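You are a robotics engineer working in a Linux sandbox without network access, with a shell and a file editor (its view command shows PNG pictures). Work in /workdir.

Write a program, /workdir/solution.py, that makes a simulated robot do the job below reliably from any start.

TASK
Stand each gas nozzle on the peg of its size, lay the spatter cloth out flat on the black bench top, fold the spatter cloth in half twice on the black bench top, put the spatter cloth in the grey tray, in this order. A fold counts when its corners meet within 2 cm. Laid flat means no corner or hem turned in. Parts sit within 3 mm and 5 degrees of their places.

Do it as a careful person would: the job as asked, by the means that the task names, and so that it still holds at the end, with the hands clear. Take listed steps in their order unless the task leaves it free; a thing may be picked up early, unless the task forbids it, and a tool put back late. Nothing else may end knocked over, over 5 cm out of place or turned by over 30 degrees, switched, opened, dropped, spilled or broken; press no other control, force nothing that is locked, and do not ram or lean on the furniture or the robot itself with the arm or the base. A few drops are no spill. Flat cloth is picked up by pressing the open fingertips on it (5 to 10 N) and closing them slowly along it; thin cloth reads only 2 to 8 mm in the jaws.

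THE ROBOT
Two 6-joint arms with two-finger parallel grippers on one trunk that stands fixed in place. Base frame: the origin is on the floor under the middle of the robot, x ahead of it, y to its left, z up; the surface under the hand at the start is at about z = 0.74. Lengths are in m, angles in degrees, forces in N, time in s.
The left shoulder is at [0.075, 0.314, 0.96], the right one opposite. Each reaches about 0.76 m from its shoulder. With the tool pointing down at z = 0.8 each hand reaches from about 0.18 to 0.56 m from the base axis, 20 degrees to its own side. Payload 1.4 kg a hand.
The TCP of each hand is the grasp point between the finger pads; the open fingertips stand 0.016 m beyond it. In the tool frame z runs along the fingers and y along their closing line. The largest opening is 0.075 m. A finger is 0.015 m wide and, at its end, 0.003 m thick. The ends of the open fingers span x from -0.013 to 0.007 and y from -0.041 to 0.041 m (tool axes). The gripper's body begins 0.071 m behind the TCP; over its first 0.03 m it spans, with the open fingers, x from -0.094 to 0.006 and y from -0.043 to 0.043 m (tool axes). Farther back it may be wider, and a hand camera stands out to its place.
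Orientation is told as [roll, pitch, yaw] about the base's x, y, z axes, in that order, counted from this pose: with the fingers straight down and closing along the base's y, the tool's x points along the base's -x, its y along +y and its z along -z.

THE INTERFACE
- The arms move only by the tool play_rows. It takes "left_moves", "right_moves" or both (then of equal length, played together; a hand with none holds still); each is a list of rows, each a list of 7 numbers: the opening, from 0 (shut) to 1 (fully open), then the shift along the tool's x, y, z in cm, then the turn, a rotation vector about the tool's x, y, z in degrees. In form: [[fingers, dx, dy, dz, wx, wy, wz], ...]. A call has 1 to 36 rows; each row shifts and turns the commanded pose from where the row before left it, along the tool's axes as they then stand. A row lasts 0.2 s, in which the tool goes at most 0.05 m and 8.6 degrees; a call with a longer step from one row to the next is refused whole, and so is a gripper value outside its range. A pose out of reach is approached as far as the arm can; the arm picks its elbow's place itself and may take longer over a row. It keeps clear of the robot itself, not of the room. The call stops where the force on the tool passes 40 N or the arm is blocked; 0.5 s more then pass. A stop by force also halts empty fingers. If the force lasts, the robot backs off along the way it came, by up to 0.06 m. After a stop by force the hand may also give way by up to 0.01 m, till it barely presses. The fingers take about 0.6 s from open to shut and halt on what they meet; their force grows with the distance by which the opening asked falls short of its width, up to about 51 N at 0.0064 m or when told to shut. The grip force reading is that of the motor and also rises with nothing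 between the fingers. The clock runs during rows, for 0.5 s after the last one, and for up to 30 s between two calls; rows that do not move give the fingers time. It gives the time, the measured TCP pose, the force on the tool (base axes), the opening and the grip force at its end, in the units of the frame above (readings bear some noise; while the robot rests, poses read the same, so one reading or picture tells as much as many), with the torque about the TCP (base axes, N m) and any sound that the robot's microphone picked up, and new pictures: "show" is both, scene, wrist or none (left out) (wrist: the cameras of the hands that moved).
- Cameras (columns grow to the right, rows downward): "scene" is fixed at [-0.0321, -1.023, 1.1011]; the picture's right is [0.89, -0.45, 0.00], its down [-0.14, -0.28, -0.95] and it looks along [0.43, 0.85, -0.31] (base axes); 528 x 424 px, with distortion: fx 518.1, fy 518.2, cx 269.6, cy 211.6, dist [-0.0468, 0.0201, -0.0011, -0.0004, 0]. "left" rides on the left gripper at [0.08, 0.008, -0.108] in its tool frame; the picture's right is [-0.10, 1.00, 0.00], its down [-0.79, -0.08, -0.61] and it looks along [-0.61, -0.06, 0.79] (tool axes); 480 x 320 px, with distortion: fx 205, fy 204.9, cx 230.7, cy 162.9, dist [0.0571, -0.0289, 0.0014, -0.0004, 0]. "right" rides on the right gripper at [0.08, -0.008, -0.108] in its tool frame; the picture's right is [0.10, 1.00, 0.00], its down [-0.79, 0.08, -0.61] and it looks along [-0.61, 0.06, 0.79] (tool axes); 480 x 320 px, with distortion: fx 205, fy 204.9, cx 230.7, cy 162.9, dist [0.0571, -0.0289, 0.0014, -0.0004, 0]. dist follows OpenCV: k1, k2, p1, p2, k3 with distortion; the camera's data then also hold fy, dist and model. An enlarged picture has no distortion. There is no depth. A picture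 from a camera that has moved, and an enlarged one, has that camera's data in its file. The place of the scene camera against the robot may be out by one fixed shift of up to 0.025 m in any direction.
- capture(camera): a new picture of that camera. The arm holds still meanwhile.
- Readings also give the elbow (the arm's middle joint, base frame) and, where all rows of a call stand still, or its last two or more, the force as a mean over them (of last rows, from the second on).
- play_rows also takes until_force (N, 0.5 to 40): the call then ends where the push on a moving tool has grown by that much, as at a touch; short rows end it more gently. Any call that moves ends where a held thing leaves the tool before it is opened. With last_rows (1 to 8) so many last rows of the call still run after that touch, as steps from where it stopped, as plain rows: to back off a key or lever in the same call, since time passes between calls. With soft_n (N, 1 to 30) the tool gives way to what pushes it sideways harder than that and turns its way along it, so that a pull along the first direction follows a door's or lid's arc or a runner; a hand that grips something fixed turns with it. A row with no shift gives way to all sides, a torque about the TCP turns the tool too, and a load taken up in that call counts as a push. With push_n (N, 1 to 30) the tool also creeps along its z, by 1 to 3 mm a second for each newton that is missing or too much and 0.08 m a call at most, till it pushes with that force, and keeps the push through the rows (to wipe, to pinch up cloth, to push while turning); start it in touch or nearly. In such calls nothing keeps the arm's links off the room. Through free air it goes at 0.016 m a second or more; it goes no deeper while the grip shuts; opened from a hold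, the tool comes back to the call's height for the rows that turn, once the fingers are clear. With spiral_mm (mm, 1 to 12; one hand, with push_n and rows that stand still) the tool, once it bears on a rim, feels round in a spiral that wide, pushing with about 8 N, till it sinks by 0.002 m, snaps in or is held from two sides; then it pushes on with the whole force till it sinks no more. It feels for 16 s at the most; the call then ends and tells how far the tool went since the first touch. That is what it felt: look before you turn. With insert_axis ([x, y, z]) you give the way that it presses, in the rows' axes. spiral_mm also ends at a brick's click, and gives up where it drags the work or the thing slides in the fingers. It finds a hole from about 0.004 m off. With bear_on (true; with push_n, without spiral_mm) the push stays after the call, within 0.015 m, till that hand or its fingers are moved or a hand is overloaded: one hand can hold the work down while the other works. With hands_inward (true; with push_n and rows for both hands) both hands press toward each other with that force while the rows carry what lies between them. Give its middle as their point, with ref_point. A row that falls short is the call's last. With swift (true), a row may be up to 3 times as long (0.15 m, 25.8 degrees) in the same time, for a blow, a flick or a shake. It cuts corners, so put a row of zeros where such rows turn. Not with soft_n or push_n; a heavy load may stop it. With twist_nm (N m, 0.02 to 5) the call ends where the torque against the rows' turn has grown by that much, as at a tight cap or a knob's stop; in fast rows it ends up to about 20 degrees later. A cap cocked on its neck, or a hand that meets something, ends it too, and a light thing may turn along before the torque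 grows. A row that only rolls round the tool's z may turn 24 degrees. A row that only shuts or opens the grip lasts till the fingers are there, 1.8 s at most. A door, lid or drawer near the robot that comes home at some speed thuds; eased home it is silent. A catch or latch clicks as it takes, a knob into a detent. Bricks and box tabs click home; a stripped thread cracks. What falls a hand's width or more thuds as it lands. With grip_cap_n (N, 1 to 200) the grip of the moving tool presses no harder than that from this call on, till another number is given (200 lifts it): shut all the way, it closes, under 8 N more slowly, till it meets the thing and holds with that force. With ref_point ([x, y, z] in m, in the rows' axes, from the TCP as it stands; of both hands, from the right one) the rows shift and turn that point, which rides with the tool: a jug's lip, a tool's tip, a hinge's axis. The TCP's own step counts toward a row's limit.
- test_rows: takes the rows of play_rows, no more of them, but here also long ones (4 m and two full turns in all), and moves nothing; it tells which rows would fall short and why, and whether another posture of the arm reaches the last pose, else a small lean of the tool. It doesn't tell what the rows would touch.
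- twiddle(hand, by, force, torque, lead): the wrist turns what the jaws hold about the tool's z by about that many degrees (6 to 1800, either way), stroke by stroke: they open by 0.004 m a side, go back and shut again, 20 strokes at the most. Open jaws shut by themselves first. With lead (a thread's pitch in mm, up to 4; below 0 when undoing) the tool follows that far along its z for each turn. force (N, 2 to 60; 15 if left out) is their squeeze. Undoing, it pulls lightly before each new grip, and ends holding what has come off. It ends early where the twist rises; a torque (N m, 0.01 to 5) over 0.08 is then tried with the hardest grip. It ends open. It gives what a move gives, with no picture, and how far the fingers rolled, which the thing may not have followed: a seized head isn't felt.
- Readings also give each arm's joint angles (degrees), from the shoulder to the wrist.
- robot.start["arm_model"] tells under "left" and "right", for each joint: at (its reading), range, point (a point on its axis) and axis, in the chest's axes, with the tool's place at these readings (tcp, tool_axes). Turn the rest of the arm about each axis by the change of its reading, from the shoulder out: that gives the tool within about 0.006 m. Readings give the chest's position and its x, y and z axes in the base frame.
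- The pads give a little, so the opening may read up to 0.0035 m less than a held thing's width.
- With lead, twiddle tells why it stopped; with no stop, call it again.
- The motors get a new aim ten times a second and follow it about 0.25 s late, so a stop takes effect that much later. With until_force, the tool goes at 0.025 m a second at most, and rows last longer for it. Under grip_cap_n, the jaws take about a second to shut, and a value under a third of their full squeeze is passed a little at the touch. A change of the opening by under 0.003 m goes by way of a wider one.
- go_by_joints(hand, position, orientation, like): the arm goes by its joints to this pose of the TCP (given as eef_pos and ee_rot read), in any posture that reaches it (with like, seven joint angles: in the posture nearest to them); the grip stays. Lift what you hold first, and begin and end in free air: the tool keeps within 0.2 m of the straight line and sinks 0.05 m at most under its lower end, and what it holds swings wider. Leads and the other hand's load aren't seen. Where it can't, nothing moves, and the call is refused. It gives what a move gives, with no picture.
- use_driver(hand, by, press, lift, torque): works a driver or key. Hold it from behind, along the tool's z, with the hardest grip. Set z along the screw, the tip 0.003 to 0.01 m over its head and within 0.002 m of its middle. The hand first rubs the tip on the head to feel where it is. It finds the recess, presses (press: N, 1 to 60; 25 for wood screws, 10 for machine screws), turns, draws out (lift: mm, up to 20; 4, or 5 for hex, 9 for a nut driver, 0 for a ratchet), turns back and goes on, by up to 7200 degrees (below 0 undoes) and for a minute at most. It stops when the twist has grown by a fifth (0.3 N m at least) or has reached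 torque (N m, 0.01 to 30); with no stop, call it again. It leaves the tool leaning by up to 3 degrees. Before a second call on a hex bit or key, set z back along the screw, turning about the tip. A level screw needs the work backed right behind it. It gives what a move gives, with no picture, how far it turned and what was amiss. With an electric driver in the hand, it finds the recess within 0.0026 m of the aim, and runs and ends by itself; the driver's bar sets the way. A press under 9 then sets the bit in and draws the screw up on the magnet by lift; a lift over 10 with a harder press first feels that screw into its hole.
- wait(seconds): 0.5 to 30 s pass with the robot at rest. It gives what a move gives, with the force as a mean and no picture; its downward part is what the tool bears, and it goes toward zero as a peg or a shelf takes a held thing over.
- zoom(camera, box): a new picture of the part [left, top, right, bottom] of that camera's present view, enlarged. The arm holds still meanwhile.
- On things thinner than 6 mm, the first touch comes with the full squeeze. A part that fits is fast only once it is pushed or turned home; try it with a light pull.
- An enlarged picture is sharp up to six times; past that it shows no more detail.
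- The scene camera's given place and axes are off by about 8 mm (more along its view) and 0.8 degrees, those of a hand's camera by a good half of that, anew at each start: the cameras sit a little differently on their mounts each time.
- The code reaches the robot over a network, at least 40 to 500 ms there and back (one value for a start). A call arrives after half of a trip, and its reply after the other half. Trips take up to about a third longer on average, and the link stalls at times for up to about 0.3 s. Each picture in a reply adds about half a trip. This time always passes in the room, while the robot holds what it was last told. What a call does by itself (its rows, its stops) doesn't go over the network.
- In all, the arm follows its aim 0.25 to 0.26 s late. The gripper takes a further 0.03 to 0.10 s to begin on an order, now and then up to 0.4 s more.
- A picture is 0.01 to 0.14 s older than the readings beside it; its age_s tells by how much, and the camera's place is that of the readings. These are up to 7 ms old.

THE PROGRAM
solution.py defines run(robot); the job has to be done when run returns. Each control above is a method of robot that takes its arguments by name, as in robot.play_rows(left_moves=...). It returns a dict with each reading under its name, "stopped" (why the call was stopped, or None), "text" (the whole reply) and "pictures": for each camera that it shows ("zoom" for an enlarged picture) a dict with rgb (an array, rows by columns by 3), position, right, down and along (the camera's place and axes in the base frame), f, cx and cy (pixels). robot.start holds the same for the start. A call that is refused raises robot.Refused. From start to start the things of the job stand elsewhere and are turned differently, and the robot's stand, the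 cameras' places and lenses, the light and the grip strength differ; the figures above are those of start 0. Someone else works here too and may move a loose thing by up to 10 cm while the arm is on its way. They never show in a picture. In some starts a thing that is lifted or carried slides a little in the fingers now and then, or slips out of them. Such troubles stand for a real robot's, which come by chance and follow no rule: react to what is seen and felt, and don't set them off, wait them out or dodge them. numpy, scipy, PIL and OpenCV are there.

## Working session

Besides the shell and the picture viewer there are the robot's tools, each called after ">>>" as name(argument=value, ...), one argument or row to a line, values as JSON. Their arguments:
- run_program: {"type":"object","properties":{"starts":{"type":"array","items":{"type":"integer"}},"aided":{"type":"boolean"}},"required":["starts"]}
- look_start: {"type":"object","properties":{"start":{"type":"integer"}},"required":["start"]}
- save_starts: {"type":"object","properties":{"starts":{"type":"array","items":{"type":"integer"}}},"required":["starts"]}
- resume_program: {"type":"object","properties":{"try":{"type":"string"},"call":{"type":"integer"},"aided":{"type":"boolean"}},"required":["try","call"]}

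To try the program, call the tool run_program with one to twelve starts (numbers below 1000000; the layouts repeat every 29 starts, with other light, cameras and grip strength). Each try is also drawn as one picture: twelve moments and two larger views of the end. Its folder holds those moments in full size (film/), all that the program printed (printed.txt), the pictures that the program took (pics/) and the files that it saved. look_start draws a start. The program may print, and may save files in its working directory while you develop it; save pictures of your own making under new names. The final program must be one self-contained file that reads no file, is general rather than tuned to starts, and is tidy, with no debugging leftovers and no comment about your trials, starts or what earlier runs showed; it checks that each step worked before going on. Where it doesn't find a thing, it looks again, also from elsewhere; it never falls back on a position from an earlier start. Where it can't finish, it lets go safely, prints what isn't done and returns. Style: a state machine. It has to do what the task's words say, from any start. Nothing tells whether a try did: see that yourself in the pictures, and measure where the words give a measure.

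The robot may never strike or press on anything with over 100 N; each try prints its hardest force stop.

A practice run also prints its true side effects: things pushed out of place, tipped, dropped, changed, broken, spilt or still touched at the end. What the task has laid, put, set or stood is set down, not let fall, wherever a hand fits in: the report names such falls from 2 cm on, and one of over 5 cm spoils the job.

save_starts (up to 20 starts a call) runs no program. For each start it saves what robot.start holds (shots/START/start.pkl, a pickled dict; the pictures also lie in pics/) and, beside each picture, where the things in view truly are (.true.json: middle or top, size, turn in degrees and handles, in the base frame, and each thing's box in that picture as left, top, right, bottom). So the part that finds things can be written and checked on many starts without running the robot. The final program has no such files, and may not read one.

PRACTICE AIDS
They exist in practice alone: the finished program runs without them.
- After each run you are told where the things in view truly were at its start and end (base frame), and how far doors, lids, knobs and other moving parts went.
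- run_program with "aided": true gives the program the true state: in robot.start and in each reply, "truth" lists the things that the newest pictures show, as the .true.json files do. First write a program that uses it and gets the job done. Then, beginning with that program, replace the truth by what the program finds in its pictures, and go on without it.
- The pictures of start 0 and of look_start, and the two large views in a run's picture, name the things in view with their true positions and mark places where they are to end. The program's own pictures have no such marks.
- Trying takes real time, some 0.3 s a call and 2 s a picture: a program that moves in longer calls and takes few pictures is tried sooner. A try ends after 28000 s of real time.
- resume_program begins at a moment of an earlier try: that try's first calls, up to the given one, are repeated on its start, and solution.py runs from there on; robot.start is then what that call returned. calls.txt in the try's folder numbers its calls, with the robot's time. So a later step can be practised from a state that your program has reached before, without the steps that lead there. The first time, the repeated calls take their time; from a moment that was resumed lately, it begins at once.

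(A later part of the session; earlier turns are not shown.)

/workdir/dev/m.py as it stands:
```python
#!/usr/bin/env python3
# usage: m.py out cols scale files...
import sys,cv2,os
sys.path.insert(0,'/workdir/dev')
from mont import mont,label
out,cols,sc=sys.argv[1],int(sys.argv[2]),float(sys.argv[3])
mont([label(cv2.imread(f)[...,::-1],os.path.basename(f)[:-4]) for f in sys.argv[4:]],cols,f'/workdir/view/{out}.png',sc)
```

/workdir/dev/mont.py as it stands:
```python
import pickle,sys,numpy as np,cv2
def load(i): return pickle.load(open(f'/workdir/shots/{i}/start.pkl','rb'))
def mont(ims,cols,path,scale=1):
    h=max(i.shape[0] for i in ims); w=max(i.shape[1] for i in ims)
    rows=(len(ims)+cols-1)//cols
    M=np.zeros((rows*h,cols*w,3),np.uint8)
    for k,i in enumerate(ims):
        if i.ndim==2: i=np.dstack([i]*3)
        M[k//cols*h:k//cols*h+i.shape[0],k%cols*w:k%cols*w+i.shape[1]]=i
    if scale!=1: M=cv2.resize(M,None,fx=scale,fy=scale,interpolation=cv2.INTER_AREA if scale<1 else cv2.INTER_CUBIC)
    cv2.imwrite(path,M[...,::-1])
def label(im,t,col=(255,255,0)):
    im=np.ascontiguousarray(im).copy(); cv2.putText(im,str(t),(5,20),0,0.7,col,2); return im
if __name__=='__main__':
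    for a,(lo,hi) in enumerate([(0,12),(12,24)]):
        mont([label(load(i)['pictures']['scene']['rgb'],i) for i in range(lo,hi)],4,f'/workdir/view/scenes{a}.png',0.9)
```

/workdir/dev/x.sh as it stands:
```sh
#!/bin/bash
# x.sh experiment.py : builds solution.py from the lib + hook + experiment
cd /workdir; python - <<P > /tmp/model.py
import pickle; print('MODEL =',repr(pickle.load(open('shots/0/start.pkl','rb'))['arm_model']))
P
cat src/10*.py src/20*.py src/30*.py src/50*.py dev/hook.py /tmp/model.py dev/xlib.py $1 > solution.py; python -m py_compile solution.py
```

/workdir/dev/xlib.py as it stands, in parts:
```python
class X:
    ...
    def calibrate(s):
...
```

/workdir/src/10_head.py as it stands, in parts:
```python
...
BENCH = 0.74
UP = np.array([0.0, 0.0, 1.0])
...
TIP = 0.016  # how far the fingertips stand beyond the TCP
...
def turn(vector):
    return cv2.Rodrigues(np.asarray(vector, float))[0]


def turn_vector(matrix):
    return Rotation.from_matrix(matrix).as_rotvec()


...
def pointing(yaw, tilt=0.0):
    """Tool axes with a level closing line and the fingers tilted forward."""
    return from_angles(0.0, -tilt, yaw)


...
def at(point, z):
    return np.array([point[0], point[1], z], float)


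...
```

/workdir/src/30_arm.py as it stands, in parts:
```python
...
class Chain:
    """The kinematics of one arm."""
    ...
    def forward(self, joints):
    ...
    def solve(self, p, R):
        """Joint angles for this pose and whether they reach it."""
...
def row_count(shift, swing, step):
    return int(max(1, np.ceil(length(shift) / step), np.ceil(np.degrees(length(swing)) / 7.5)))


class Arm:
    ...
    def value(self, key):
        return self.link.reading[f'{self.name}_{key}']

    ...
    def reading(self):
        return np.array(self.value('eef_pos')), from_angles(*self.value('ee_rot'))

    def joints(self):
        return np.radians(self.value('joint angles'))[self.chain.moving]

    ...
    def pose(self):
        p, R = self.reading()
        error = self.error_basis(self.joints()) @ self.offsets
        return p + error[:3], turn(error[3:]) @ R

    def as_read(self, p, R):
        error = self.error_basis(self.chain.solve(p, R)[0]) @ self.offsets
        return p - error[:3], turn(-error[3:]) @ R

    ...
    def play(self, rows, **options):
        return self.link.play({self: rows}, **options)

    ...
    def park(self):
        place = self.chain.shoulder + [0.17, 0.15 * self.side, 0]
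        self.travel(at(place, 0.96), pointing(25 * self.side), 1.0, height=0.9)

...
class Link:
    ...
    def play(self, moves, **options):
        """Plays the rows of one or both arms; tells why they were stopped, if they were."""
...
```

>>> run_program(
  starts=[1,14,24],
  aided=true,
)

```text
start 1: the program ran to its end; ended at 98 s after 42 calls; force stops 0; side effects: none; picture: runs/015_start1/film.png
truly, at the start (base frame, m): ten millimetre gas nozzle middle [0.388, 0.447, 0.756], turned -37.0 degrees; thirteen millimetre gas nozzle middle [0.467, 0.362, 0.758], turned -84.0 degrees; sixteen millimetre gas nozzle middle [0.412, 0.398, 0.759], turned -49.0 degrees; nineteen millimetre gas nozzle middle [0.491, 0.42, 0.761], turned -2.0 degrees; twenty-two millimetre gas nozzle middle [0.573, 0.395, 0.762], turned 152.0 degrees; twenty-five millimetre gas nozzle middle [0.499, 0.472, 0.763], turned 113.0 degrees; spatter cloth middle [0.43, 0.041, 0.745], its own corners [[0.397, 0.009, 0.744], [0.306, -0.185, 0.741], [0.324, -0.053, 0.742], [0.591, 0.266, 0.765]], 51% lying open; black bench top top [0.55, 0.02, 0.74], turned -90.0 degrees; grey tray top [0.436, -0.385, 0.744], turned -109.0 degrees
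truly, at the end (base frame, m): ten millimetre gas nozzle middle [0.388, 0.447, 0.756], turned -37.0 degrees; thirteen millimetre gas nozzle middle [0.467, 0.362, 0.758], turned -84.0 degrees; sixteen millimetre gas nozzle middle [0.412, 0.398, 0.759], turned -49.0 degrees; nineteen millimetre gas nozzle middle [0.491, 0.42, 0.761], turned -2.0 degrees; twenty-two millimetre gas nozzle middle [0.573, 0.395, 0.762], turned 152.0 degrees; twenty-five millimetre gas nozzle middle [0.499, 0.472, 0.763], turned 113.0 degrees; spatter cloth middle [0.394, -0.006, 0.745], its own corners [[0.366, 0.176, 0.763], [0.398, -0.188, 0.753], [0.388, -0.213, 0.741], [0.324, 0.172, 0.741]], 45% lying open; black bench top top [0.55, 0.02, 0.74], turned -90.0 degrees; grey tray top [0.436, -0.385, 0.744], turned -109.0 degrees; grey tray middle [0.436, -0.385, 0.757], turned -109.0 degrees
#4 start [[397, 9, 4], [306, -185, 1], [324, -53, 2], [591, 266, 25]] 0.51 0.768 {}
pinch left 0.0022 52.3 tip [ 0.0039 -0.0024  0.0031] roll 0.1 moved [ 0.0002 -0.0006 -0.001 ] None
pinch right 0.0025 23.9 tip [-0.0007  0.0001  0.0004] roll 0.0 moved [ 0.0004 -0.0011 -0.0005] None
#16 up [[229, 195, 385], [227, -150, 367], [326, -167, 124], [263, 211, 97]] 0.19 1.157 {}
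#18 down [[591, 207, 16], [566, -167, 5], [381, -185, 1], [362, 194, 1]] 0.72 0.783 {}
#25 flat [[583, 168, 39], [569, -184, 1], [381, -185, 1], [362, 194, 1]] 0.73 0.784 {}
pinch left 0.0018 51.7 tip [ 0.0038 -0.0017  0.0034] roll -0.2 moved [ 0.0152 -0.0021 -0.0024] None
pinch right 0.0022 51.9 tip [0.0062 0.0022 0.0008] roll 0.5 moved [ 0.0171  0.0064 -0.0016] None
#33 fold1 down [[371, 156, 2], [393, -154, 9], [388, -192, 4], [339, 181, 1]] 0.46 0.777 {}
#42 fold1 [[366, 176, 23], [398, -188, 13], [388, -213, 1], [324, 172, 1]] 0.45 0.778 {}
real 382

start 14: the program ran to its end; ended at 87 s after 43 calls; force stops 0; side effects: none; picture: runs/015_start14/film.png
truly, at the start (base frame, m): ten millimetre gas nozzle middle [0.405, 0.496, 0.756], turned 58.0 degrees; thirteen millimetre gas nozzle middle [0.295, 0.395, 0.758], turned -3.0 degrees; sixteen millimetre gas nozzle middle [0.34, 0.44, 0.759], turned -85.0 degrees; nineteen millimetre gas nozzle middle [0.488, 0.425, 0.761], turned 105.0 degrees; twenty-two millimetre gas nozzle middle [0.538, 0.446, 0.762], turned 90.0 degrees; twenty-five millimetre gas nozzle middle [0.411, 0.404, 0.763], turned 34.0 degrees; spatter cloth middle [0.346, 0.026, 0.745], its own corners [[0.308, 0.0, 0.744], [0.187, -0.177, 0.741], [0.226, -0.05, 0.742], [0.541, 0.222, 0.765]], 52% lying open; black bench top top [0.5, 0.02, 0.74], turned -90.0 degrees; grey tray top [0.422, -0.388, 0.744], turned -93.0 degrees; wide bush middle [0.345, 0.84, 0.757], turned -90.0 degrees; corner boss middle [0.4, 0.84, 0.757], turned -90.0 degrees; wide bush middle [0.345, 0.89, 0.757], turned -90.0 degrees
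truly, at the end (base frame, m): ten millimetre gas nozzle middle [0.405, 0.496, 0.756], turned 58.0 degrees; thirteen millimetre gas nozzle middle [0.295, 0.395, 0.758], turned -3.0 degrees; sixteen millimetre gas nozzle middle [0.34, 0.44, 0.759], turned -85.0 degrees; nineteen millimetre gas nozzle middle [0.488, 0.425, 0.761], turned 105.0 degrees; twenty-two millimetre gas nozzle middle [0.538, 0.446, 0.762], turned 90.0 degrees; twenty-five millimetre gas nozzle middle [0.411, 0.404, 0.763], turned 34.0 degrees; spatter cloth middle [0.411, 0.02, 0.745], its own corners [[0.324, 0.178, 0.756], [0.361, -0.153, 0.742], [0.351, -0.217, 0.741], [0.37, 0.207, 0.741]], 48% lying open; black bench top top [0.5, 0.02, 0.74], turned -90.0 degrees; grey tray top [0.422, -0.39, 0.744], turned -93.0 degrees; grey tray middle [0.422, -0.39, 0.757], turned -93.0 degrees
#4 start [[308, 0, 4], [187, -177, 1], [226, -50, 2], [541, 222, 25]] 0.52 0.768 {}
pinch left 0.0016 50.9 tip [-0.0001  0.0004  0.0005] roll -0.1 moved [-0.0004 -0.0011 -0.0009] None
pinch right 0.0022 51.0 tip [-0.0018 -0.0015  0.0021] roll -0.1 moved [-0.0013  0.0022  0.0007] stopped in row 8 (right hand): the held thing left the tool;
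#17 up [[221, 173, 372], [236, -170, 378], [299, -207, 142], [277, 222, 110]] 0.2 1.157 {}
#19 down [[582, 169, 16], [571, -181, 14], [345, -219, 1], [362, 215, 1]] 0.72 0.785 {}
#26 flat [[551, 164, 41], [557, -192, 3], [345, -219, 1], [362, 215, 1]] 0.73 0.781 {}
pinch left 0.0024 41.8 tip [ 0.0054 -0.0021  0.0022] roll -0.4 moved [ 0.0197 -0.0063 -0.0022] None
pinch right 0.0017 51.5 tip [ 0.0015  0.001  -0.0025] roll 0.1 moved [ 0.0201  0.0092 -0.0016] None
#34 fold1 down [[328, 178, 16], [375, -158, 2], [351, -221, 1], [371, 204, 1]] 0.47 0.776 {}
#43 fold1 [[324, 178, 16], [361, -153, 2], [351, -217, 1], [370, 207, 1]] 0.48 0.773 {}
real 333

start 24: the program ran to its end; ended at 100 s after 44 calls; force stops 0; side effects: none; picture: runs/015_start24/film.png
truly, at the start (base frame, m): ten millimetre gas nozzle middle [0.445, 0.476, 0.756], turned -54.0 degrees; thirteen millimetre gas nozzle middle [0.465, 0.385, 0.758], turned 42.0 degrees; sixteen millimetre gas nozzle middle [0.304, 0.328, 0.759], turned -142.0 degrees; nineteen millimetre gas nozzle middle [0.616, 0.382, 0.761], turned 107.0 degrees; twenty-two millimetre gas nozzle middle [0.546, 0.419, 0.762], turned 110.0 degrees; twenty-five millimetre gas nozzle middle [0.381, 0.366, 0.763], turned -153.0 degrees; spatter cloth middle [0.501, -0.042, 0.745], its own corners [[0.464, -0.07, 0.744], [0.352, -0.252, 0.741], [0.384, -0.123, 0.742], [0.686, 0.163, 0.765]], 52% lying open; black bench top top [0.6, -0.03, 0.74], turned -90.0 degrees; grey tray top [0.484, -0.429, 0.744], turned -70.0 degrees; grey tray middle [0.484, -0.429, 0.757], turned -70.0 degrees; wide bush middle [0.445, 0.79, 0.757], turned -90.0 degrees
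truly, at the end (base frame, m): ten millimetre gas nozzle middle [0.445, 0.476, 0.756], turned -54.0 degrees; thirteen millimetre gas nozzle middle [0.465, 0.385, 0.758], turned 42.0 degrees; sixteen millimetre gas nozzle middle [0.304, 0.328, 0.759], turned -142.0 degrees; nineteen millimetre gas nozzle middle [0.616, 0.382, 0.761], turned 107.0 degrees; twenty-two millimetre gas nozzle middle [0.546, 0.419, 0.762], turned 110.0 degrees; twenty-five millimetre gas nozzle middle [0.381, 0.366, 0.763], turned -153.0 degrees; spatter cloth middle [0.417, -0.032, 0.749], its own corners [[0.392, 0.14, 0.778], [0.441, -0.197, 0.754], [0.423, -0.241, 0.741], [0.355, 0.158, 0.741]], 30% lying open; black bench top top [0.6, -0.03, 0.74], turned -90.0 degrees; grey tray top [0.484, -0.429, 0.744], turned -70.0 degrees; grey tray middle [0.484, -0.429, 0.757], turned -70.0 degrees; wide bush middle [0.445, 0.79, 0.757], turned -90.0 degrees
#4 start [[464, -70, 4], [352, -252, 1], [384, -123, 2], [686, 163, 25]] 0.52 0.768 {}
pinch left 0.0029 5.6 tip [ 0.0012 -0.0032  0.0036] roll -0.2 moved [ 0.005  -0.0074 -0.0009] None
pinch right 0.0024 49.7 tip [-0.0001  0.0014 -0.0014] roll 0.2 moved [ 0.0001  0.0008 -0.0005] None
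#17 up [[277, 141, 383], [254, -213, 371], [342, -205, 121], [308, 151, 96]] 0.16 1.16 {}
#19 down [[640, 150, 8], [613, -215, 7], [424, -223, 1], [371, 147, 1]] 0.74 0.787 {}
#26 flat [[623, 135, 41], [627, -232, 1], [425, -224, 1], [371, 147, 1]] 0.76 0.781 {}
pinch left 0.0031 22.6 tip [ 0.0041 -0.0012  0.0041] roll -0.1 moved [ 0.028  -0.0119  0.0009] stopped in row 8 (left hand): the held thing left the tool; 
pinch right 0.0024 22.2 tip [0.0053 0.0012 0.0001] roll 0.2 moved [0.0305 0.0108 0.0034] stopped in row 8 (left hand): the held thing left the tool; 
#35 fold1 down [[397, 115, 8], [439, -194, 12], [423, -241, 1], [357, 159, 1]] 0.3 0.796 {}
#44 fold1 [[392, 140, 38], [441, -197, 14], [423, -241, 1], [355, 158, 1]] 0.3 0.793 {}
real 402
```

```bash
cd /workdir/runs; ../dev/m.py a 5 0.65 $(for s in 1 14 24; do ls 015_start$s/pics/*.png | tail -n 13 | head -n 7; ls 015_start$s/pics/*.png | tail -n 3;  done); grep -h "out of reach" 015_start*/log.txt | cut -c1-420 | head -5; grep -h "push_n" 015_start24/log.txt | cut -c1-330
```

```text
#15 t=41.7 play_rows {'left_moves': 15, 'right_moves': 15} | l [0.2069, 0.2127, 1.1391] [3.7, -43.8, -7.9] F[1.0, -0.3, -0.3] w0.0022 51.5 | r [0.2184, -0.1479, 1.1476] [2.3, -45.0, 0.5] F[0.3, 0.6, 0.6] w0.0025 23.0 {'left hand out of reach, approached as far as the arm can': 'row 15 (row 15: joint 4 at its end (1 is at the shoulder); short by 0.005 m and 0.0 degrees)', 'right hand out of reach, approached as far as
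#16 t=42.3 play_rows {'left_moves': 15, 'right_moves': 15} | l [0.2042, 0.1988, 1.1441] [-3.1, -43.8, -0.7] F[-0.7, 0.0, -0.4] w0.0014 50.7 | r [0.2202, -0.1506, 1.1443] [5.9, -42.8, -5.5] F[1.0, -0.5, -0.4] w0.0022 50.9 {'left hand out of reach, approached as far as the arm can': 'row 15 (row 15: joint 4 at its end (1 is at the shoulder); short by 0.011 m and 0.0 degrees)', 'right hand out of reach, approached as fa
#7 t=11.3 play_rows {'left_moves': 6, 'push_n': 7, 'insert_axis': [0.34202014332566866, 0.0, 0.9396926207859084]} | l [0.4803, -0.0353, 0.7619] [0.4, -19.6, -40.5] F[0.1, 0.4, 3.2] w0.0451 0.0
#8 t=19.9 play_rows {'left_moves': 12, 'push_n': 7, 'insert_axis': [0.34202014332566866, 0.0, 0.9396926207859084]} | l [0.4853, -0.0427, 0.7611] [0.3, -21.6, -40.7] F[0.4, -0.1, 8.8] w0.0029 5.6
#13 t=29.9 play_rows {'right_moves': 6, 'push_n': 7, 'insert_axis': [0.0, 0.0, 1.0]} | r [0.3754, -0.214, 0.7566] [1.2, -0.7, -2.0] F[-1.2, -0.4, 5.6] w0.0451 0.0
#14 t=34.3 play_rows {'right_moves': 12, 'push_n': 7, 'insert_axis': [0.0, 0.0, 1.0]} | r [0.3755, -0.2132, 0.7561] [1.5, -0.7, -2.0] F[-1.2, -1.1, 8.5] w0.0024 49.7
#30 t=60.8 play_rows {'left_moves': 6, 'right_moves': 6, 'push_n': 7, 'insert_axis': [0.49999999999999994, 0.0, 0.8660254037844387]} | l [0.6124, 0.1058, 0.7619] [0.8, -30.9, 3.9] F[-1.2, 0.7, 3.0] w0.0452 0.1 | r [0.6208, -0.1937, 0.7627] [1.7, -32.2, -0.2] F[-1.2, -1.3, 2.4] w0.0452 0.1
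#31 t=69.5 play_rows {'left_moves': 12, 'right_moves': 12, 'push_n': 7, 'insert_axis': [0.49999999999999994, 0.0, 0.8660254037844387]} | l [0.6403, 0.0943, 0.7632] [-2.9, -37.3, 5.9] F[0.1, -0.3, 0.1] w0.0092 0.6 | r [0.6504, -0.1833, 0.767] [4.5, -38.7, -1.5] F[1.0, 0.0, 0.2] w0.0088 0.1 {'stopped': 'stopped in row 8 (left hand
```

View /workdir/view/a.png

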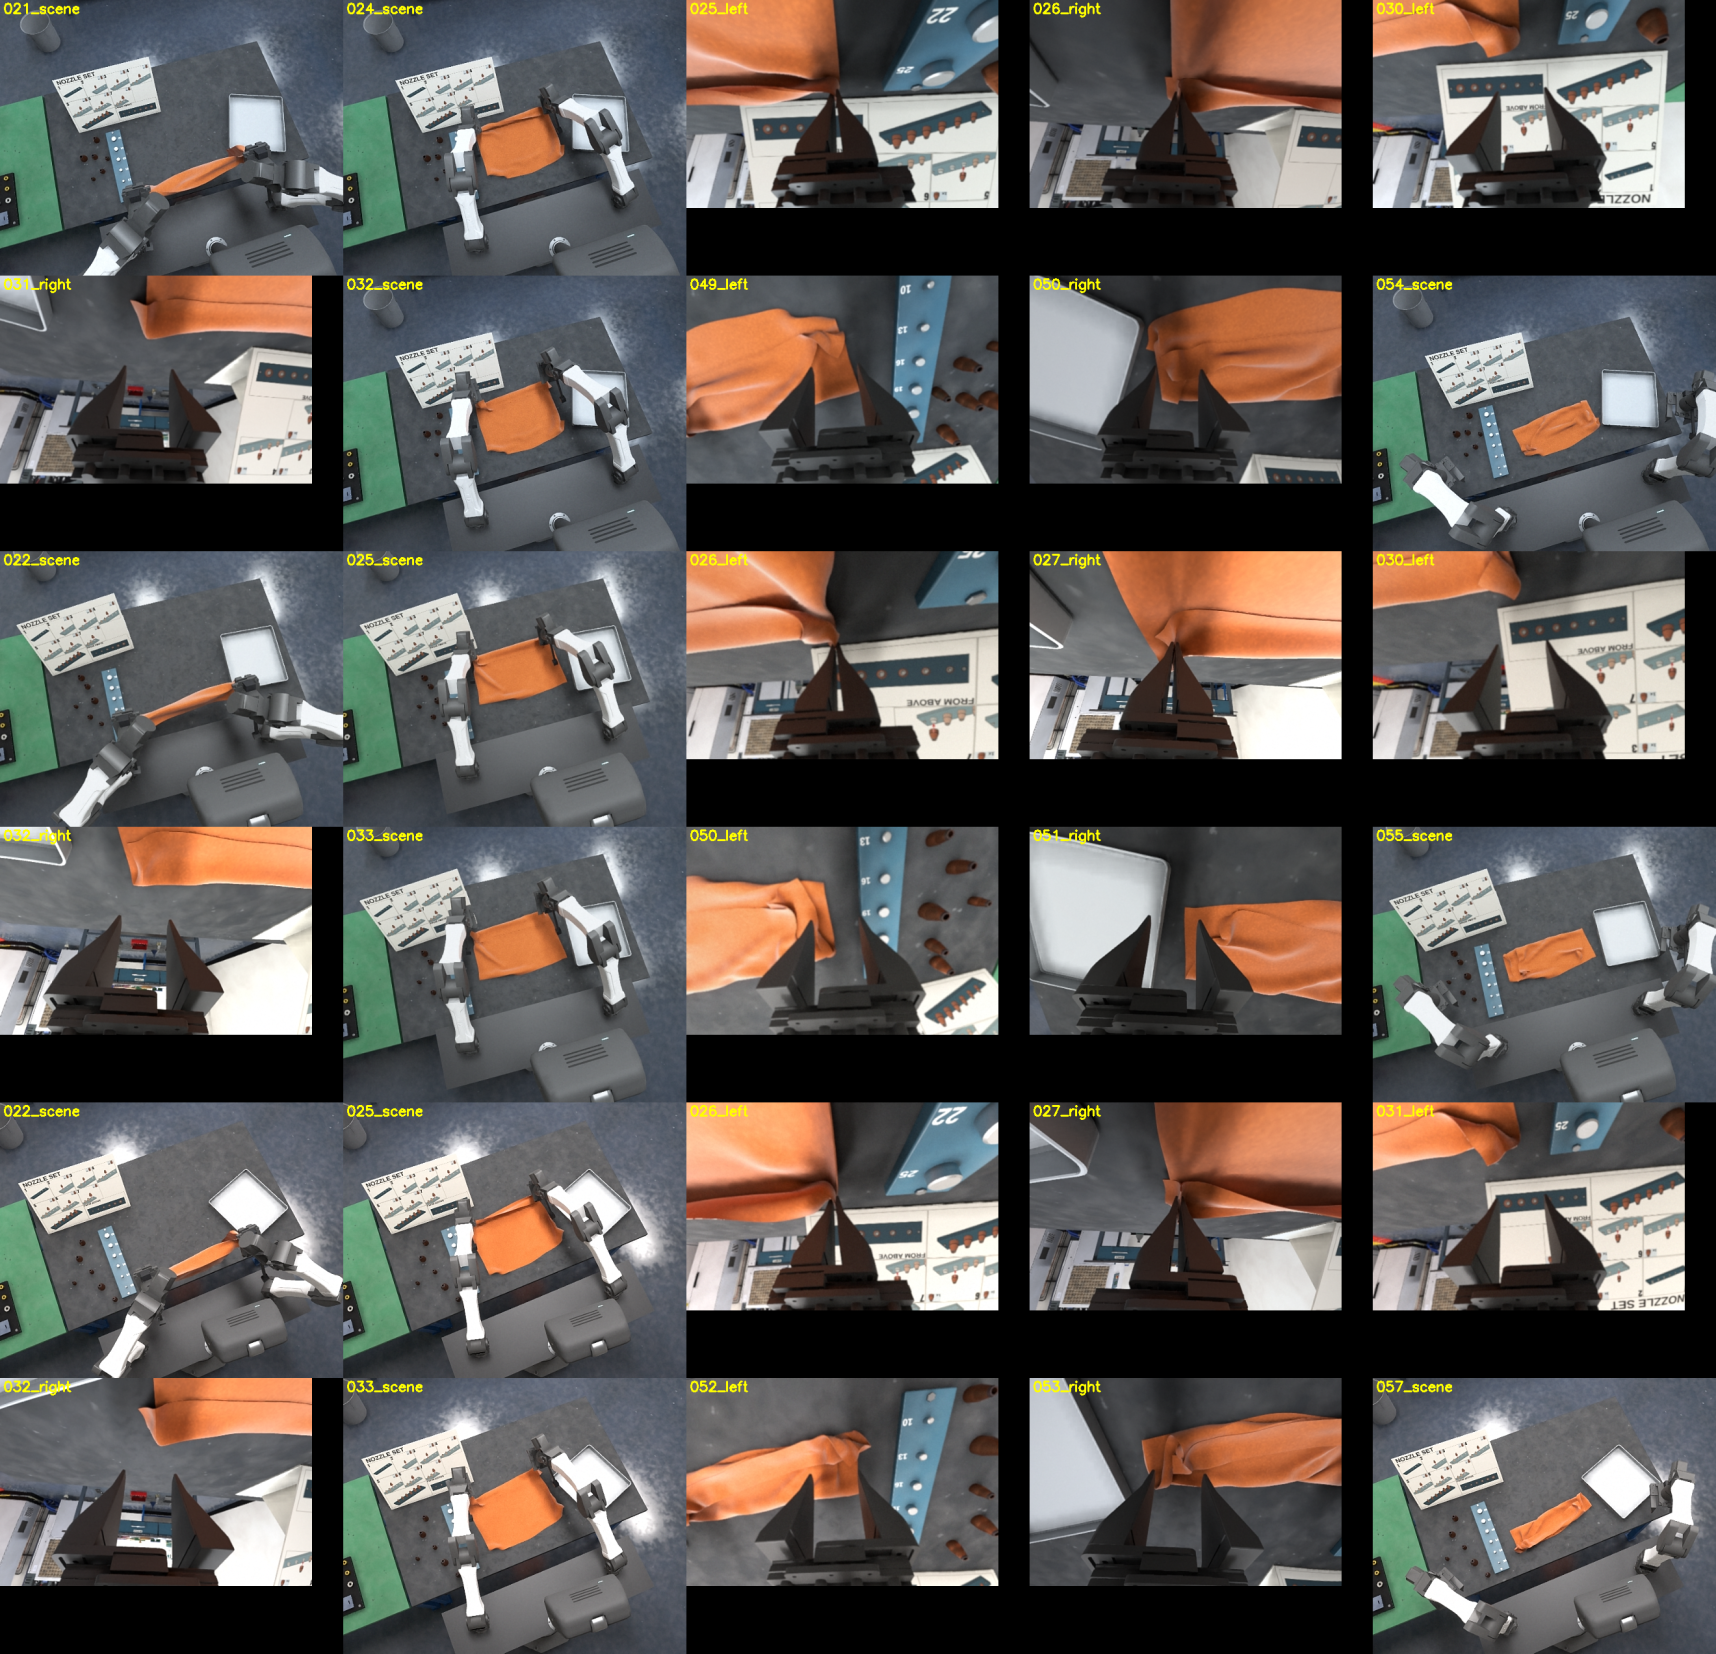

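```bash
cd /workdir
cat > dev/x6.py <<'E'
def go(x):
    L, R = x.L, x.R
    x.calibrate(); R.park()
    data = []; cmd = list(L.reading())
    def to(p, Rm, tag, step=.03):
        p0, R0 = cmd; sw = turn_vector(R0.T @ Rm); n = row_count(p - p0, sw, step)
        rows = [[.6, *((R0 @ turn(sw * k / n)).T @ (p - p0) * 100 / n), *np.degrees(sw / n)] for k in range(n)] + [[.6, 0, 0, 0, 0, 0, 0]] * 3
        st = L.play(rows); cmd[:] = p, Rm
        data.append(dict(tag=tag, cmd=(p, Rm), read=L.reading(), q=L.joints(), F=L.value('mean force'), M=L.value('moment'), true=L.pose(), st=st, short='out of reach' in x.link.reading['text']))
    for P, yaw, t in (([.27, .17], 0, 0), ([.40, .19], -30, 10), ([.55, -.0], -20, 30), ([.3, .2], 60, 0), ([.48, .47], 20, 15)):
        Rm = pointing(yaw, t); p, Rr = L.as_read(at(P, BENCH) - Rm[:, 2] * TIP, Rm)
        if x.k == 14 and P[1] > .3: continue
        to(p + UP * .12, Rr, 'free'); to(p + UP * .05, Rr, 'free')
        for d in ([.01, 0, .05], [0, .01, .05], [0, 0, .05], [0, 0, .03]): to(p + d, Rr, 'free', .015)
        for d in ([0, 0, .01], [0, 0, 0], [0, 0, -.01], [0, 0, -.02], [0, 0, -.035], [-.012, 0, -.035], [-.012, .012, -.035], [0, 0, -.01]): to(p + d, Rr, 'press', .015)
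        to(p + UP * .12, Rr, 'free')
    pickle.dump(data, open('stiff.pkl', 'wb'))
E
dev/x.sh dev/x6.py
```

```text
(no output)
```

>>> run_program(
  starts=[24,14],
  aided=true,
)

```text
start 24: the program ran to its end; ended at 26 s after 15 calls; force stops 0; side effects: none; picture: runs/016_start24/film.png
truly, at the start (base frame, m): ten millimetre gas nozzle middle [0.445, 0.476, 0.756], turned -54.0 degrees; thirteen millimetre gas nozzle middle [0.465, 0.385, 0.758], turned 42.0 degrees; sixteen millimetre gas nozzle middle [0.304, 0.328, 0.759], turned -142.0 degrees; nineteen millimetre gas nozzle middle [0.616, 0.382, 0.761], turned 107.0 degrees; twenty-two millimetre gas nozzle middle [0.546, 0.419, 0.762], turned 110.0 degrees; twenty-five millimetre gas nozzle middle [0.381, 0.366, 0.763], turned -153.0 degrees; spatter cloth middle [0.501, -0.042, 0.745], its own corners [[0.464, -0.07, 0.744], [0.352, -0.252, 0.741], [0.384, -0.123, 0.742], [0.686, 0.163, 0.765]], 52% lying open; black bench top top [0.6, -0.03, 0.74], turned -90.0 degrees; grey tray top [0.484, -0.429, 0.744], turned -70.0 degrees; grey tray middle [0.484, -0.429, 0.757], turned -70.0 degrees; wide bush middle [0.445, 0.79, 0.757], turned -90.0 degrees
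truly, at the end (base frame, m): ten millimetre gas nozzle middle [0.445, 0.476, 0.756], turned -54.0 degrees; thirteen millimetre gas nozzle middle [0.465, 0.385, 0.758], turned 42.0 degrees; sixteen millimetre gas nozzle middle [0.304, 0.328, 0.759], turned -142.0 degrees; nineteen millimetre gas nozzle middle [0.616, 0.382, 0.761], turned 107.0 degrees; twenty-two millimetre gas nozzle middle [0.546, 0.419, 0.762], turned 110.0 degrees; twenty-five millimetre gas nozzle middle [0.381, 0.366, 0.763], turned -153.0 degrees; spatter cloth middle [0.501, -0.042, 0.745], its own corners [[0.464, -0.07, 0.744], [0.352, -0.252, 0.741], [0.384, -0.123, 0.742], [0.686, 0.163, 0.765]], 52% lying open; black bench top top [0.6, -0.03, 0.74], turned -90.0 degrees; grey tray top [0.484, -0.429, 0.744], turned -70.0 degrees; grey tray middle [0.484, -0.429, 0.757], turned -70.0 degrees
Traceback (most recent call last):
  File "solution.py", line 940, in run
    try: go(x)
         ~~^^^
  File "solution.py", line 957, in go
    for d in ([0, 0, .01], [0, 0, 0], [0, 0, -.01], [0, 0, -.02], [0, 0, -.035], [-.012, 0, -.035], [-.012, .012, -.035], [0, 0, -.01]): to(p + d, Rr, 'press', .015)
                                                                                                                                         ~~^^^^^^^^^^^^^^^^^^^^^^^^^^
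  File "solution.py", line 951, in to
    data.append(dict(tag=tag, cmd=(p, Rm), read=L.reading(), q=L.joints(), F=L.value('mean force'), M=L.value('moment'), true=L.pose(), st=st, short='out of reach' in x.link.reading['text']))
                                                                             ~~~~~~~^^^^^^^^^^^^^^
  File "solution.py", line 528, in value
    return self.link.reading[f'{self.name}_{key}']
           ~~~~~~~~~~~~~~~~~^^^^^^^^^^^^^^^^^^^^^^
KeyError: 'left_mean force'

real 26

start 14: the program ran to its end; ended at 21 s after 12 calls; force stops 1, the hardest at 40 N; side effects: none; picture: runs/016_start14/film.png
truly, at the start (base frame, m): ten millimetre gas nozzle middle [0.405, 0.496, 0.756], turned 58.0 degrees; thirteen millimetre gas nozzle middle [0.295, 0.395, 0.758], turned -3.0 degrees; sixteen millimetre gas nozzle middle [0.34, 0.44, 0.759], turned -85.0 degrees; nineteen millimetre gas nozzle middle [0.488, 0.425, 0.761], turned 105.0 degrees; twenty-two millimetre gas nozzle middle [0.538, 0.446, 0.762], turned 90.0 degrees; twenty-five millimetre gas nozzle middle [0.411, 0.404, 0.763], turned 34.0 degrees; spatter cloth middle [0.346, 0.026, 0.745], its own corners [[0.308, 0.0, 0.744], [0.187, -0.177, 0.741], [0.226, -0.05, 0.742], [0.541, 0.222, 0.765]], 52% lying open; black bench top top [0.5, 0.02, 0.74], turned -90.0 degrees; grey tray top [0.422, -0.388, 0.744], turned -93.0 degrees; wide bush middle [0.345, 0.84, 0.757], turned -90.0 degrees; corner boss middle [0.4, 0.84, 0.757], turned -90.0 degrees; wide bush middle [0.345, 0.89, 0.757], turned -90.0 degrees
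truly, at the end (base frame, m): ten millimetre gas nozzle middle [0.405, 0.496, 0.756], turned 58.0 degrees; thirteen millimetre gas nozzle middle [0.295, 0.395, 0.758], turned -3.0 degrees; sixteen millimetre gas nozzle middle [0.34, 0.44, 0.759], turned -85.0 degrees; nineteen millimetre gas nozzle middle [0.488, 0.425, 0.761], turned 105.0 degrees; twenty-two millimetre gas nozzle middle [0.538, 0.446, 0.762], turned 90.0 degrees; twenty-five millimetre gas nozzle middle [0.411, 0.404, 0.763], turned 34.0 degrees; spatter cloth middle [0.346, 0.026, 0.745], its own corners [[0.308, 0.0, 0.744], [0.187, -0.177, 0.741], [0.226, -0.05, 0.742], [0.541, 0.222, 0.765]], 52% lying open; black bench top top [0.5, 0.02, 0.74], turned -90.0 degrees; grey tray top [0.422, -0.388, 0.744], turned -93.0 degrees; grey tray middle [0.422, -0.388, 0.757], turned -93.0 degrees
Traceback (most recent call last):
  File "solution.py", line 940, in run
    try: go(x)
         ~~^^^
  File "solution.py", line 957, in go
    for d in ([0, 0, .01], [0, 0, 0], [0, 0, -.01], [0, 0, -.02], [0, 0, -.035], [-.012, 0, -.035], [-.012, .012, -.035], [0, 0, -.01]): to(p + d, Rr, 'press', .015)
                                                                                                                                         ~~^^^^^^^^^^^^^^^^^^^^^^^^^^
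  File "solution.py", line 951, in to
    data.append(dict(tag=tag, cmd=(p, Rm), read=L.reading(), q=L.joints(), F=L.value('mean force'), M=L.value('moment'), true=L.pose(), st=st, short='out of reach' in x.link.reading['text']))
                                                                             ~~~~~~~^^^^^^^^^^^^^^
  File "solution.py", line 528, in value
    return self.link.reading[f'{self.name}_{key}']
           ~~~~~~~~~~~~~~~~~^^^^^^^^^^^^^^^^^^^^^^
KeyError: 'left_mean force'

real 22
```

```bash
cd /workdir; cut -c1-400 runs/016_start14/log.txt | head -13;  cut -c1-400 runs/016_start24/log.txt | head -16 | tail -8
```

```text
#1 t=0.0 capture {'camera': 'left'}
#2 t=0.0 capture {'camera': 'right'}
#3 t=3.6 play_rows {'right_moves': 10} | r [0.2301, -0.4507, 0.9618] [0.6, 1.2, -28.1] F[-1.9, 1.7, -1.5] w0.075 0.0
#4 t=7.7 play_rows {'left_moves': 16} | l [0.2794, 0.164, 0.877] [-2.3, -0.8, -2.2] F[-2.0, 0.9, -0.6] w0.045 0.0
#5 t=9.7 play_rows {'left_moves': 6} | l [0.2831, 0.1622, 0.8102] [-2.5, -1.4, -2.0] F[-0.3, 0.8, 0.6] w0.045 0.0
#6 t=11.3 play_rows {'left_moves': 4} | l [0.2894, 0.1635, 0.8076] [-2.3, -1.0, -1.9] F[-1.2, 0.3, -0.8] w0.045 0.1
#7 t=12.9 play_rows {'left_moves': 4} | l [0.2802, 0.1724, 0.8063] [-2.1, -0.4, -1.8] F[1.2, -0.9, 0.2] w0.045 0.1
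#8 t=14.5 play_rows {'left_moves': 4} | l [0.2782, 0.1658, 0.8062] [-2.1, -0.5, -1.9] F[-0.3, 0.4, -0.1] w0.045 0.0
#9 t=16.4 play_rows {'left_moves': 5} | l [0.2833, 0.1626, 0.7907] [-2.6, -1.5, -1.9] F[0.0, 0.4, 0.4] w0.045 0.1
#10 t=18.4 play_rows {'left_moves': 5} | l [0.2831, 0.1625, 0.7702] [-2.5, -1.4, -1.9] F[-0.1, -0.8, 0.8] w0.045 0.0
#11 t=20.0 play_rows {'left_moves': 4} | l [0.2827, 0.1625, 0.76] [-2.5, -1.4, -1.9] F[0.2, -0.7, 0.7] w0.045 0.0
#12 t=21.1 play_rows {'left_moves': 4} | l [0.2837, 0.1626, 0.7564] [-2.6, -1.4, -1.9] F[0.7, -0.7, 1.2] w0.045 0.2 {'stopped': 'stopped in row 2 (left hand): the force on the tool passed its limit at 40 N (the readings are from after the stop); the commanded pose is now the measured one', 'stops so far': '1, the hardest at 40 N', 'stopped in row 2 (left hand)': 'the force on the tool passed its l
Traceback (most recent call last):
#9 t=16.3 play_rows {'left_moves': 5} | l [0.2773, 0.1699, 0.7916] [1.1, -0.1, 3.2] F[-0.1, 0.6, 0.0] w0.0451 0.1
#10 t=18.1 play_rows {'left_moves': 5} | l [0.2771, 0.1698, 0.7715] [1.2, -0.1, 3.2] F[-0.3, 1.1, 0.5] w0.0451 0.1
#11 t=19.7 play_rows {'left_moves': 4} | l [0.2766, 0.1699, 0.7613] [1.2, -0.1, 3.2] F[-0.2, -0.4, -0.6] w0.0451 0.1
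#12 t=21.4 play_rows {'left_moves': 4} | l [0.2773, 0.1695, 0.7552] [1.2, -0.1, 3.3] F[0.1, 0.7, 7.1] w0.0451 0.0
#13 t=23.1 play_rows {'left_moves': 4} | l [0.2773, 0.1697, 0.7545] [1.2, 0.0, 3.2] F[-1.1, 1.1, 18.5] w0.0451 0.1
#14 t=25.1 play_rows {'left_moves': 5} | l [0.2774, 0.1696, 0.7537] [1.9, 1.0, 3.3] F[-1.7, 1.5, 31.4] w0.0451 0.0
#15 t=26.1 play_rows {'left_moves': 4} | l [0.2745, 0.17, 0.7533] [1.8, 0.3, 3.2] F[1.7, 0.2, 32.0] w0.0451 0.1 {'left hand out of reach, approached as far as the arm can': "row 1 (row 1: the arm would meet the robot's body; short by 0.003 m and 0.0 degrees)"}
Traceback (most recent call last):
```

```bash
cd /workdir
python - <<'E'
s=open('/workdir/dev/x6.py').read()
s=s.replace("F=L.value('mean force')","F=x.link.reading.get('left_mean force',L.value('ft_force'))")
s=s.replace("(([.27, .17], 0, 0), ([.40, .19], -30, 10), ([.55, -.0], -20, 30), ([.3, .2], 60, 0), ([.48, .47], 20, 15))","(([.30, .17], 0, 0), ([.40, .19], -30, 10), ([.53, .03], -20, 30), ([.33, .2], 60, 0), ([.45, .1], 0, 20))")
s=s.replace("for d in ([0, 0, .01], [0, 0, 0], [0, 0, -.01], [0, 0, -.02], [0, 0, -.035], [-.012, 0, -.035], [-.012, .012, -.035], [0, 0, -.01]): to(p + d, Rr, 'press', .015)",
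"k = 1 if P[0] < .35 else 2\n        for d in ([0, 0, .004], [0, 0, -.002], [0, 0, -.006], [0, 0, -.01], [0, 0, -.014], [-.006, 0, -.014], [-.006, .006, -.014], [0, 0, -.005]): to(p + np.array(d) * k, Rr, 'press', .004)")
open('/workdir/dev/x6.py','w').write(s)
E
dev/x.sh dev/x6.py
```

```text
(no output)
```

>>> run_program(
  starts=[24,14],
  aided=true,
)

```text
start 24: the program ran to its end; ended at 163 s after 78 calls; force stops 0; side effects: none; picture: runs/017_start24/film.png
truly, at the start (base frame, m): ten millimetre gas nozzle middle [0.445, 0.476, 0.756], turned -54.0 degrees; thirteen millimetre gas nozzle middle [0.465, 0.385, 0.758], turned 42.0 degrees; sixteen millimetre gas nozzle middle [0.304, 0.328, 0.759], turned -142.0 degrees; nineteen millimetre gas nozzle middle [0.616, 0.382, 0.761], turned 107.0 degrees; twenty-two millimetre gas nozzle middle [0.546, 0.419, 0.762], turned 110.0 degrees; twenty-five millimetre gas nozzle middle [0.381, 0.366, 0.763], turned -153.0 degrees; spatter cloth middle [0.501, -0.042, 0.745], its own corners [[0.464, -0.07, 0.744], [0.352, -0.252, 0.741], [0.384, -0.123, 0.742], [0.686, 0.163, 0.765]], 52% lying open; black bench top top [0.6, -0.03, 0.74], turned -90.0 degrees; grey tray top [0.484, -0.429, 0.744], turned -70.0 degrees; grey tray middle [0.484, -0.429, 0.757], turned -70.0 degrees; wide bush middle [0.445, 0.79, 0.757], turned -90.0 degrees
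truly, at the end (base frame, m): ten millimetre gas nozzle middle [0.445, 0.476, 0.756], turned -54.0 degrees; thirteen millimetre gas nozzle middle [0.465, 0.385, 0.758], turned 42.0 degrees; sixteen millimetre gas nozzle middle [0.304, 0.328, 0.759], turned -142.0 degrees; nineteen millimetre gas nozzle middle [0.616, 0.382, 0.761], turned 107.0 degrees; twenty-two millimetre gas nozzle middle [0.546, 0.419, 0.762], turned 110.0 degrees; twenty-five millimetre gas nozzle middle [0.381, 0.366, 0.763], turned -153.0 degrees; spatter cloth middle [0.505, -0.044, 0.745], its own corners [[0.467, -0.072, 0.744], [0.351, -0.248, 0.741], [0.388, -0.121, 0.742], [0.694, 0.156, 0.763]], 52% lying open; black bench top top [0.6, -0.03, 0.74], turned -90.0 degrees; grey tray top [0.484, -0.429, 0.744], turned -70.0 degrees; grey tray middle [0.484, -0.429, 0.757], turned -70.0 degrees; nozzle leaflet middle [0.811, 0.309, 0.873], turned -92.0 degrees
real 231

start 14: the program ran to its end; ended at 162 s after 78 calls; force stops 0; side effects: none; picture: runs/017_start14/film.png
truly, at the start (base frame, m): ten millimetre gas nozzle middle [0.405, 0.496, 0.756], turned 58.0 degrees; thirteen millimetre gas nozzle middle [0.295, 0.395, 0.758], turned -3.0 degrees; sixteen millimetre gas nozzle middle [0.34, 0.44, 0.759], turned -85.0 degrees; nineteen millimetre gas nozzle middle [0.488, 0.425, 0.761], turned 105.0 degrees; twenty-two millimetre gas nozzle middle [0.538, 0.446, 0.762], turned 90.0 degrees; twenty-five millimetre gas nozzle middle [0.411, 0.404, 0.763], turned 34.0 degrees; spatter cloth middle [0.346, 0.026, 0.745], its own corners [[0.308, 0.0, 0.744], [0.187, -0.177, 0.741], [0.226, -0.05, 0.742], [0.541, 0.222, 0.765]], 52% lying open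; black bench top top [0.5, 0.02, 0.74], turned -90.0 degrees; grey tray top [0.422, -0.388, 0.744], turned -93.0 degrees; wide bush middle [0.345, 0.84, 0.757], turned -90.0 degrees; corner boss middle [0.4, 0.84, 0.757], turned -90.0 degrees; wide bush middle [0.345, 0.89, 0.757], turned -90.0 degrees
truly, at the end (base frame, m): ten millimetre gas nozzle middle [0.405, 0.496, 0.756], turned 58.0 degrees; thirteen millimetre gas nozzle middle [0.295, 0.395, 0.758], turned -3.0 degrees; sixteen millimetre gas nozzle middle [0.34, 0.44, 0.759], turned -85.0 degrees; nineteen millimetre gas nozzle middle [0.488, 0.425, 0.761], turned 105.0 degrees; twenty-two millimetre gas nozzle middle [0.538, 0.446, 0.762], turned 90.0 degrees; twenty-five millimetre gas nozzle middle [0.411, 0.404, 0.763], turned 34.0 degrees; spatter cloth middle [0.348, 0.026, 0.745], its own corners [[0.31, 0.003, 0.746], [0.188, -0.175, 0.741], [0.228, -0.047, 0.742], [0.547, 0.213, 0.759]], 53% lying open; black bench top top [0.5, 0.02, 0.74], turned -90.0 degrees; grey tray top [0.422, -0.388, 0.744], turned -93.0 degrees; grey tray middle [0.422, -0.388, 0.757], turned -93.0 degrees; nozzle leaflet middle [0.701, 0.382, 0.873], turned -85.0 degrees
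real 302
```

```bash
cd /workdir; cat > dev/lib.py <<'E'
import glob, pickle, sys, os
sys.path.insert(0,'/workdir/dev')
for f in sorted(glob.glob('/workdir/src/*.py')): exec(compile(open(f).read(), f, 'exec'))
from mont import load, mont, label
np.set_printoptions(precision=4, suppress=True, linewidth=200)
START0=load(0)
def chain(h): return Chain(START0['arm_model'][h], np.array(START0['chest position']))
E
cat > dev/st1.py <<'E'
from lib import *
import matplotlib; matplotlib.use('Agg'); import matplotlib.pyplot as plt
C=chain('left'); fig,ax=plt.subplots(2,6,figsize=(18,7))
for r,k in enumerate((14,24)):
    D=pickle.load(open(f'/workdir/runs/017_start{k}/stiff.pkl','rb'))
    T=[];Q=[];G=[]
    for i,d in enumerate(D):
        qc,ok=C.solve(*d['cmd']); qr,_=C.solve(*d['read']); J=C.forward(qr)[2]
        T.append(J.T@np.r_[d['F'],d['M']]); Q.append(qr-qc); G.append(i//15)
        if d['tag']=='press' and k==24: print(i,d['short'],(d['read'][0]-d['cmd'][0])*1000,d['F'],((d['true'][0]+d['true'][1][:,2]*TIP)[2]-BENCH)*1000//.1/10)
    T=np.array(T);Q=np.array(Q)
    for j in range(6):
        ax[r,j].scatter(np.degrees(Q[:,j]),T[:,j],c=G,s=8); ax[r,j].set_title(f'{k} j{j} k={np.polyfit(Q[:,j],T[:,j],1)[0]:.1f}'); ax[r,j].grid()
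plt.tight_layout(); plt.savefig('/workdir/view/a.png',dpi=80)
E
cd dev; python st1.py
```

```text
Traceback (most recent call last):
  File "/workdir/dev/st1.py", line 2, in <module>
    import matplotlib; matplotlib.use('Agg'); import matplotlib.pyplot as plt
    ^^^^^^^^^^^^^^^^^
ModuleNotFoundError: No module named 'matplotlib'
```

```bash
cd /workdir/dev; cat > plot.py <<'E'
import numpy as np, cv2
COL=[(200,0,0),(0,140,0),(0,0,220),(200,120,0),(150,0,150),(0,150,150),(90,90,90)]
def scatter(x,y,c=None,title='',size=280):
    im=np.full((size,size,3),255,np.uint8); x=np.array(x,float); y=np.array(y,float)
    lo=np.array([x.min(),y.min()]); hi=np.array([x.max(),y.max()]); f=lambda a,b:(int(15+(a-lo[0])/(hi[0]-lo[0]+1e-9)*(size-30)),int(size-15-(b-lo[1])/(hi[1]-lo[1]+1e-9)*(size-50)))
    cv2.line(im,f(0,lo[1]),f(0,hi[1]),(200,200,200)); cv2.line(im,f(lo[0],0),f(hi[0],0),(200,200,200))
    for i,(a,b) in enumerate(zip(x,y)): cv2.circle(im,f(a,b),2,COL[(c[i] if c is not None else 0)%7],-1)
    cv2.putText(im,title,(3,12),0,.42,(0,0,0)); cv2.putText(im,f'x {lo[0]:.2f}..{hi[0]:.2f} y {lo[1]:.2f}..{hi[1]:.2f}',(3,26),0,.4,(0,0,0)); cv2.rectangle(im,(0,0),(size-1,size-1),(0,0,0))
    return im
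E
python - <<'E'
s=open('st1.py').read()
s=s.replace("import matplotlib; matplotlib.use('Agg'); import matplotlib.pyplot as plt","from plot import scatter").replace("fig,ax=plt.subplots(2,6,figsize=(18,7))","ims=[]")
s=s[:s.index("        ax[r,j]")]+"        ims.append(scatter(np.degrees(Q[:,j]),T[:,j],G,f'{k} j{j} k={np.polyfit(Q[:,j],T[:,j],1)[0]:.1f}'))\nmont(ims,6,'/workdir/view/a.png')\n"
open('st1.py','w').write(s)
E
python st1.py
```

```text
6 False [2.0917 0.0889 2.9205] [0.03, 0.08, 0.69] 6.8
7 False [ 1.8917 -0.4111  3.4205] [-0.05, 0.27, 0.81] 1.3
8 False [ 2.4917 -0.2111  3.7205] [0.03, 0.22, 2.97] -2.3
9 False [ 2.2917 -0.6111  7.5205] [-0.96, 0.5, 6.11] -2.5
10 False [ 2.3917 -0.4111 11.3205] [-1.24, 0.71, 9.34] -2.7
11 False [ 7.8917 -1.0111 11.3205] [2.34, -0.58, 10.36] -2.8
12 False [ 8.7917 -5.4111 11.4205] [1.57, -1.73, 10.48] -2.7
13 False [ 1.3917 -0.3111  2.8205] [-1.05, 1.05, 0.81] -2.3
21 False [3.5168 2.0562 4.6898] [0.37, -0.02, 1.28] 12.6
22 False [3.9168 1.7562 4.9898] [-0.02, -0.07, 0.74] 0.9
23 False [ 4.9168  1.1562 10.0898] [-0.35, 0.9, 5.67] -2.0
24 False [ 4.8168  1.1562 17.6898] [-0.85, 1.25, 10.1] -2.4
25 False [ 4.9168  0.7562 25.2898] [-3.0, 2.57, 15.11] -2.8
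26 False [16.2168  0.8562 25.2898] [0.9, 2.49, 16.09] -2.7
27 False [16.8168 -8.0438 25.2898] [-0.73, -0.4, 14.71] -2.7
28 False [3.8168 0.6562 8.1898] [-2.08, 1.2, 3.99] -1.9
36 False [4.3229 1.5126 7.0917] [-0.63, 0.66, 0.93] 15.0
37 False [4.0229 0.0126 9.1917] [0.13, -0.09, 0.9] 5.1
38 False [ 6.6229 -1.4874 15.4917] [-1.6, 0.97, 3.68] 3.5
39 False [10.9229 -3.3874 22.7917] [-1.22, 1.14, 4.76] 2.9
40 False [15.8229 -7.0874 30.1917] [-2.77, 2.02, 6.7] 2.5
41 False [28.2229 -8.8874 30.1917] [2.04, 0.05, 6.43] 2.8
42 False [ 29.2229 -17.1874  30.2917] [2.51, -1.71, 4.51] 3.1
43 False [10.3229 -2.4874 13.5917] [-1.92, 1.64, 2.12] 3.7
51 False [3.5901 1.0025 4.565 ] [-0.38, 0.12, 0.55] 8.4
52 False [ 5.3901 -0.2975  6.365 ] [-0.14, 0.12, 3.7] 4.2
53 False [ 5.9901 -1.3975  8.365 ] [-0.15, -0.12, 5.51] 2.2
54 False [ 6.4901 -2.5975 11.665 ] [0.43, 0.08, 6.92] 1.5
55 False [ 6.7901 -2.9975 14.365 ] [0.0, -0.43, 8.15] 0.2
56 False [12.5901 -4.5975 13.365 ] [1.78, -0.59, 9.35] -0.8
57 False [12.8901 -9.1975 13.665 ] [1.51, -1.8, 9.39] -0.5
58 False [ 4.3901 -3.4975  6.165 ] [-0.81, -0.05, 0.87] 1.0
66 False [ 2.9377 -0.9565  6.3796] [0.24, 0.04, 0.89] 14.3
67 False [ 2.6377 -0.7565  7.2796] [-0.11, 0.32, 0.69] 3.2
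68 False [ 2.9377 -1.1565 11.2796] [-1.3, 1.08, 4.28] -0.8
69 False [ 2.9377 -1.2565 18.8796] [-2.63, 1.82, 7.74] -1.2
70 False [ 2.9377 -1.3565 26.4796] [-4.33, 3.19, 11.63] -1.6
71 False [13.8377 -1.7565 26.6796] [-0.95, 1.85, 12.68] -1.3
72 False [ 14.7377 -10.9565  26.5796] [-1.87, -1.52, 12.39] -1.3
73 False [ 2.8377 -0.2565  9.3796] [-2.88, 1.69, 2.61] -0.7
```

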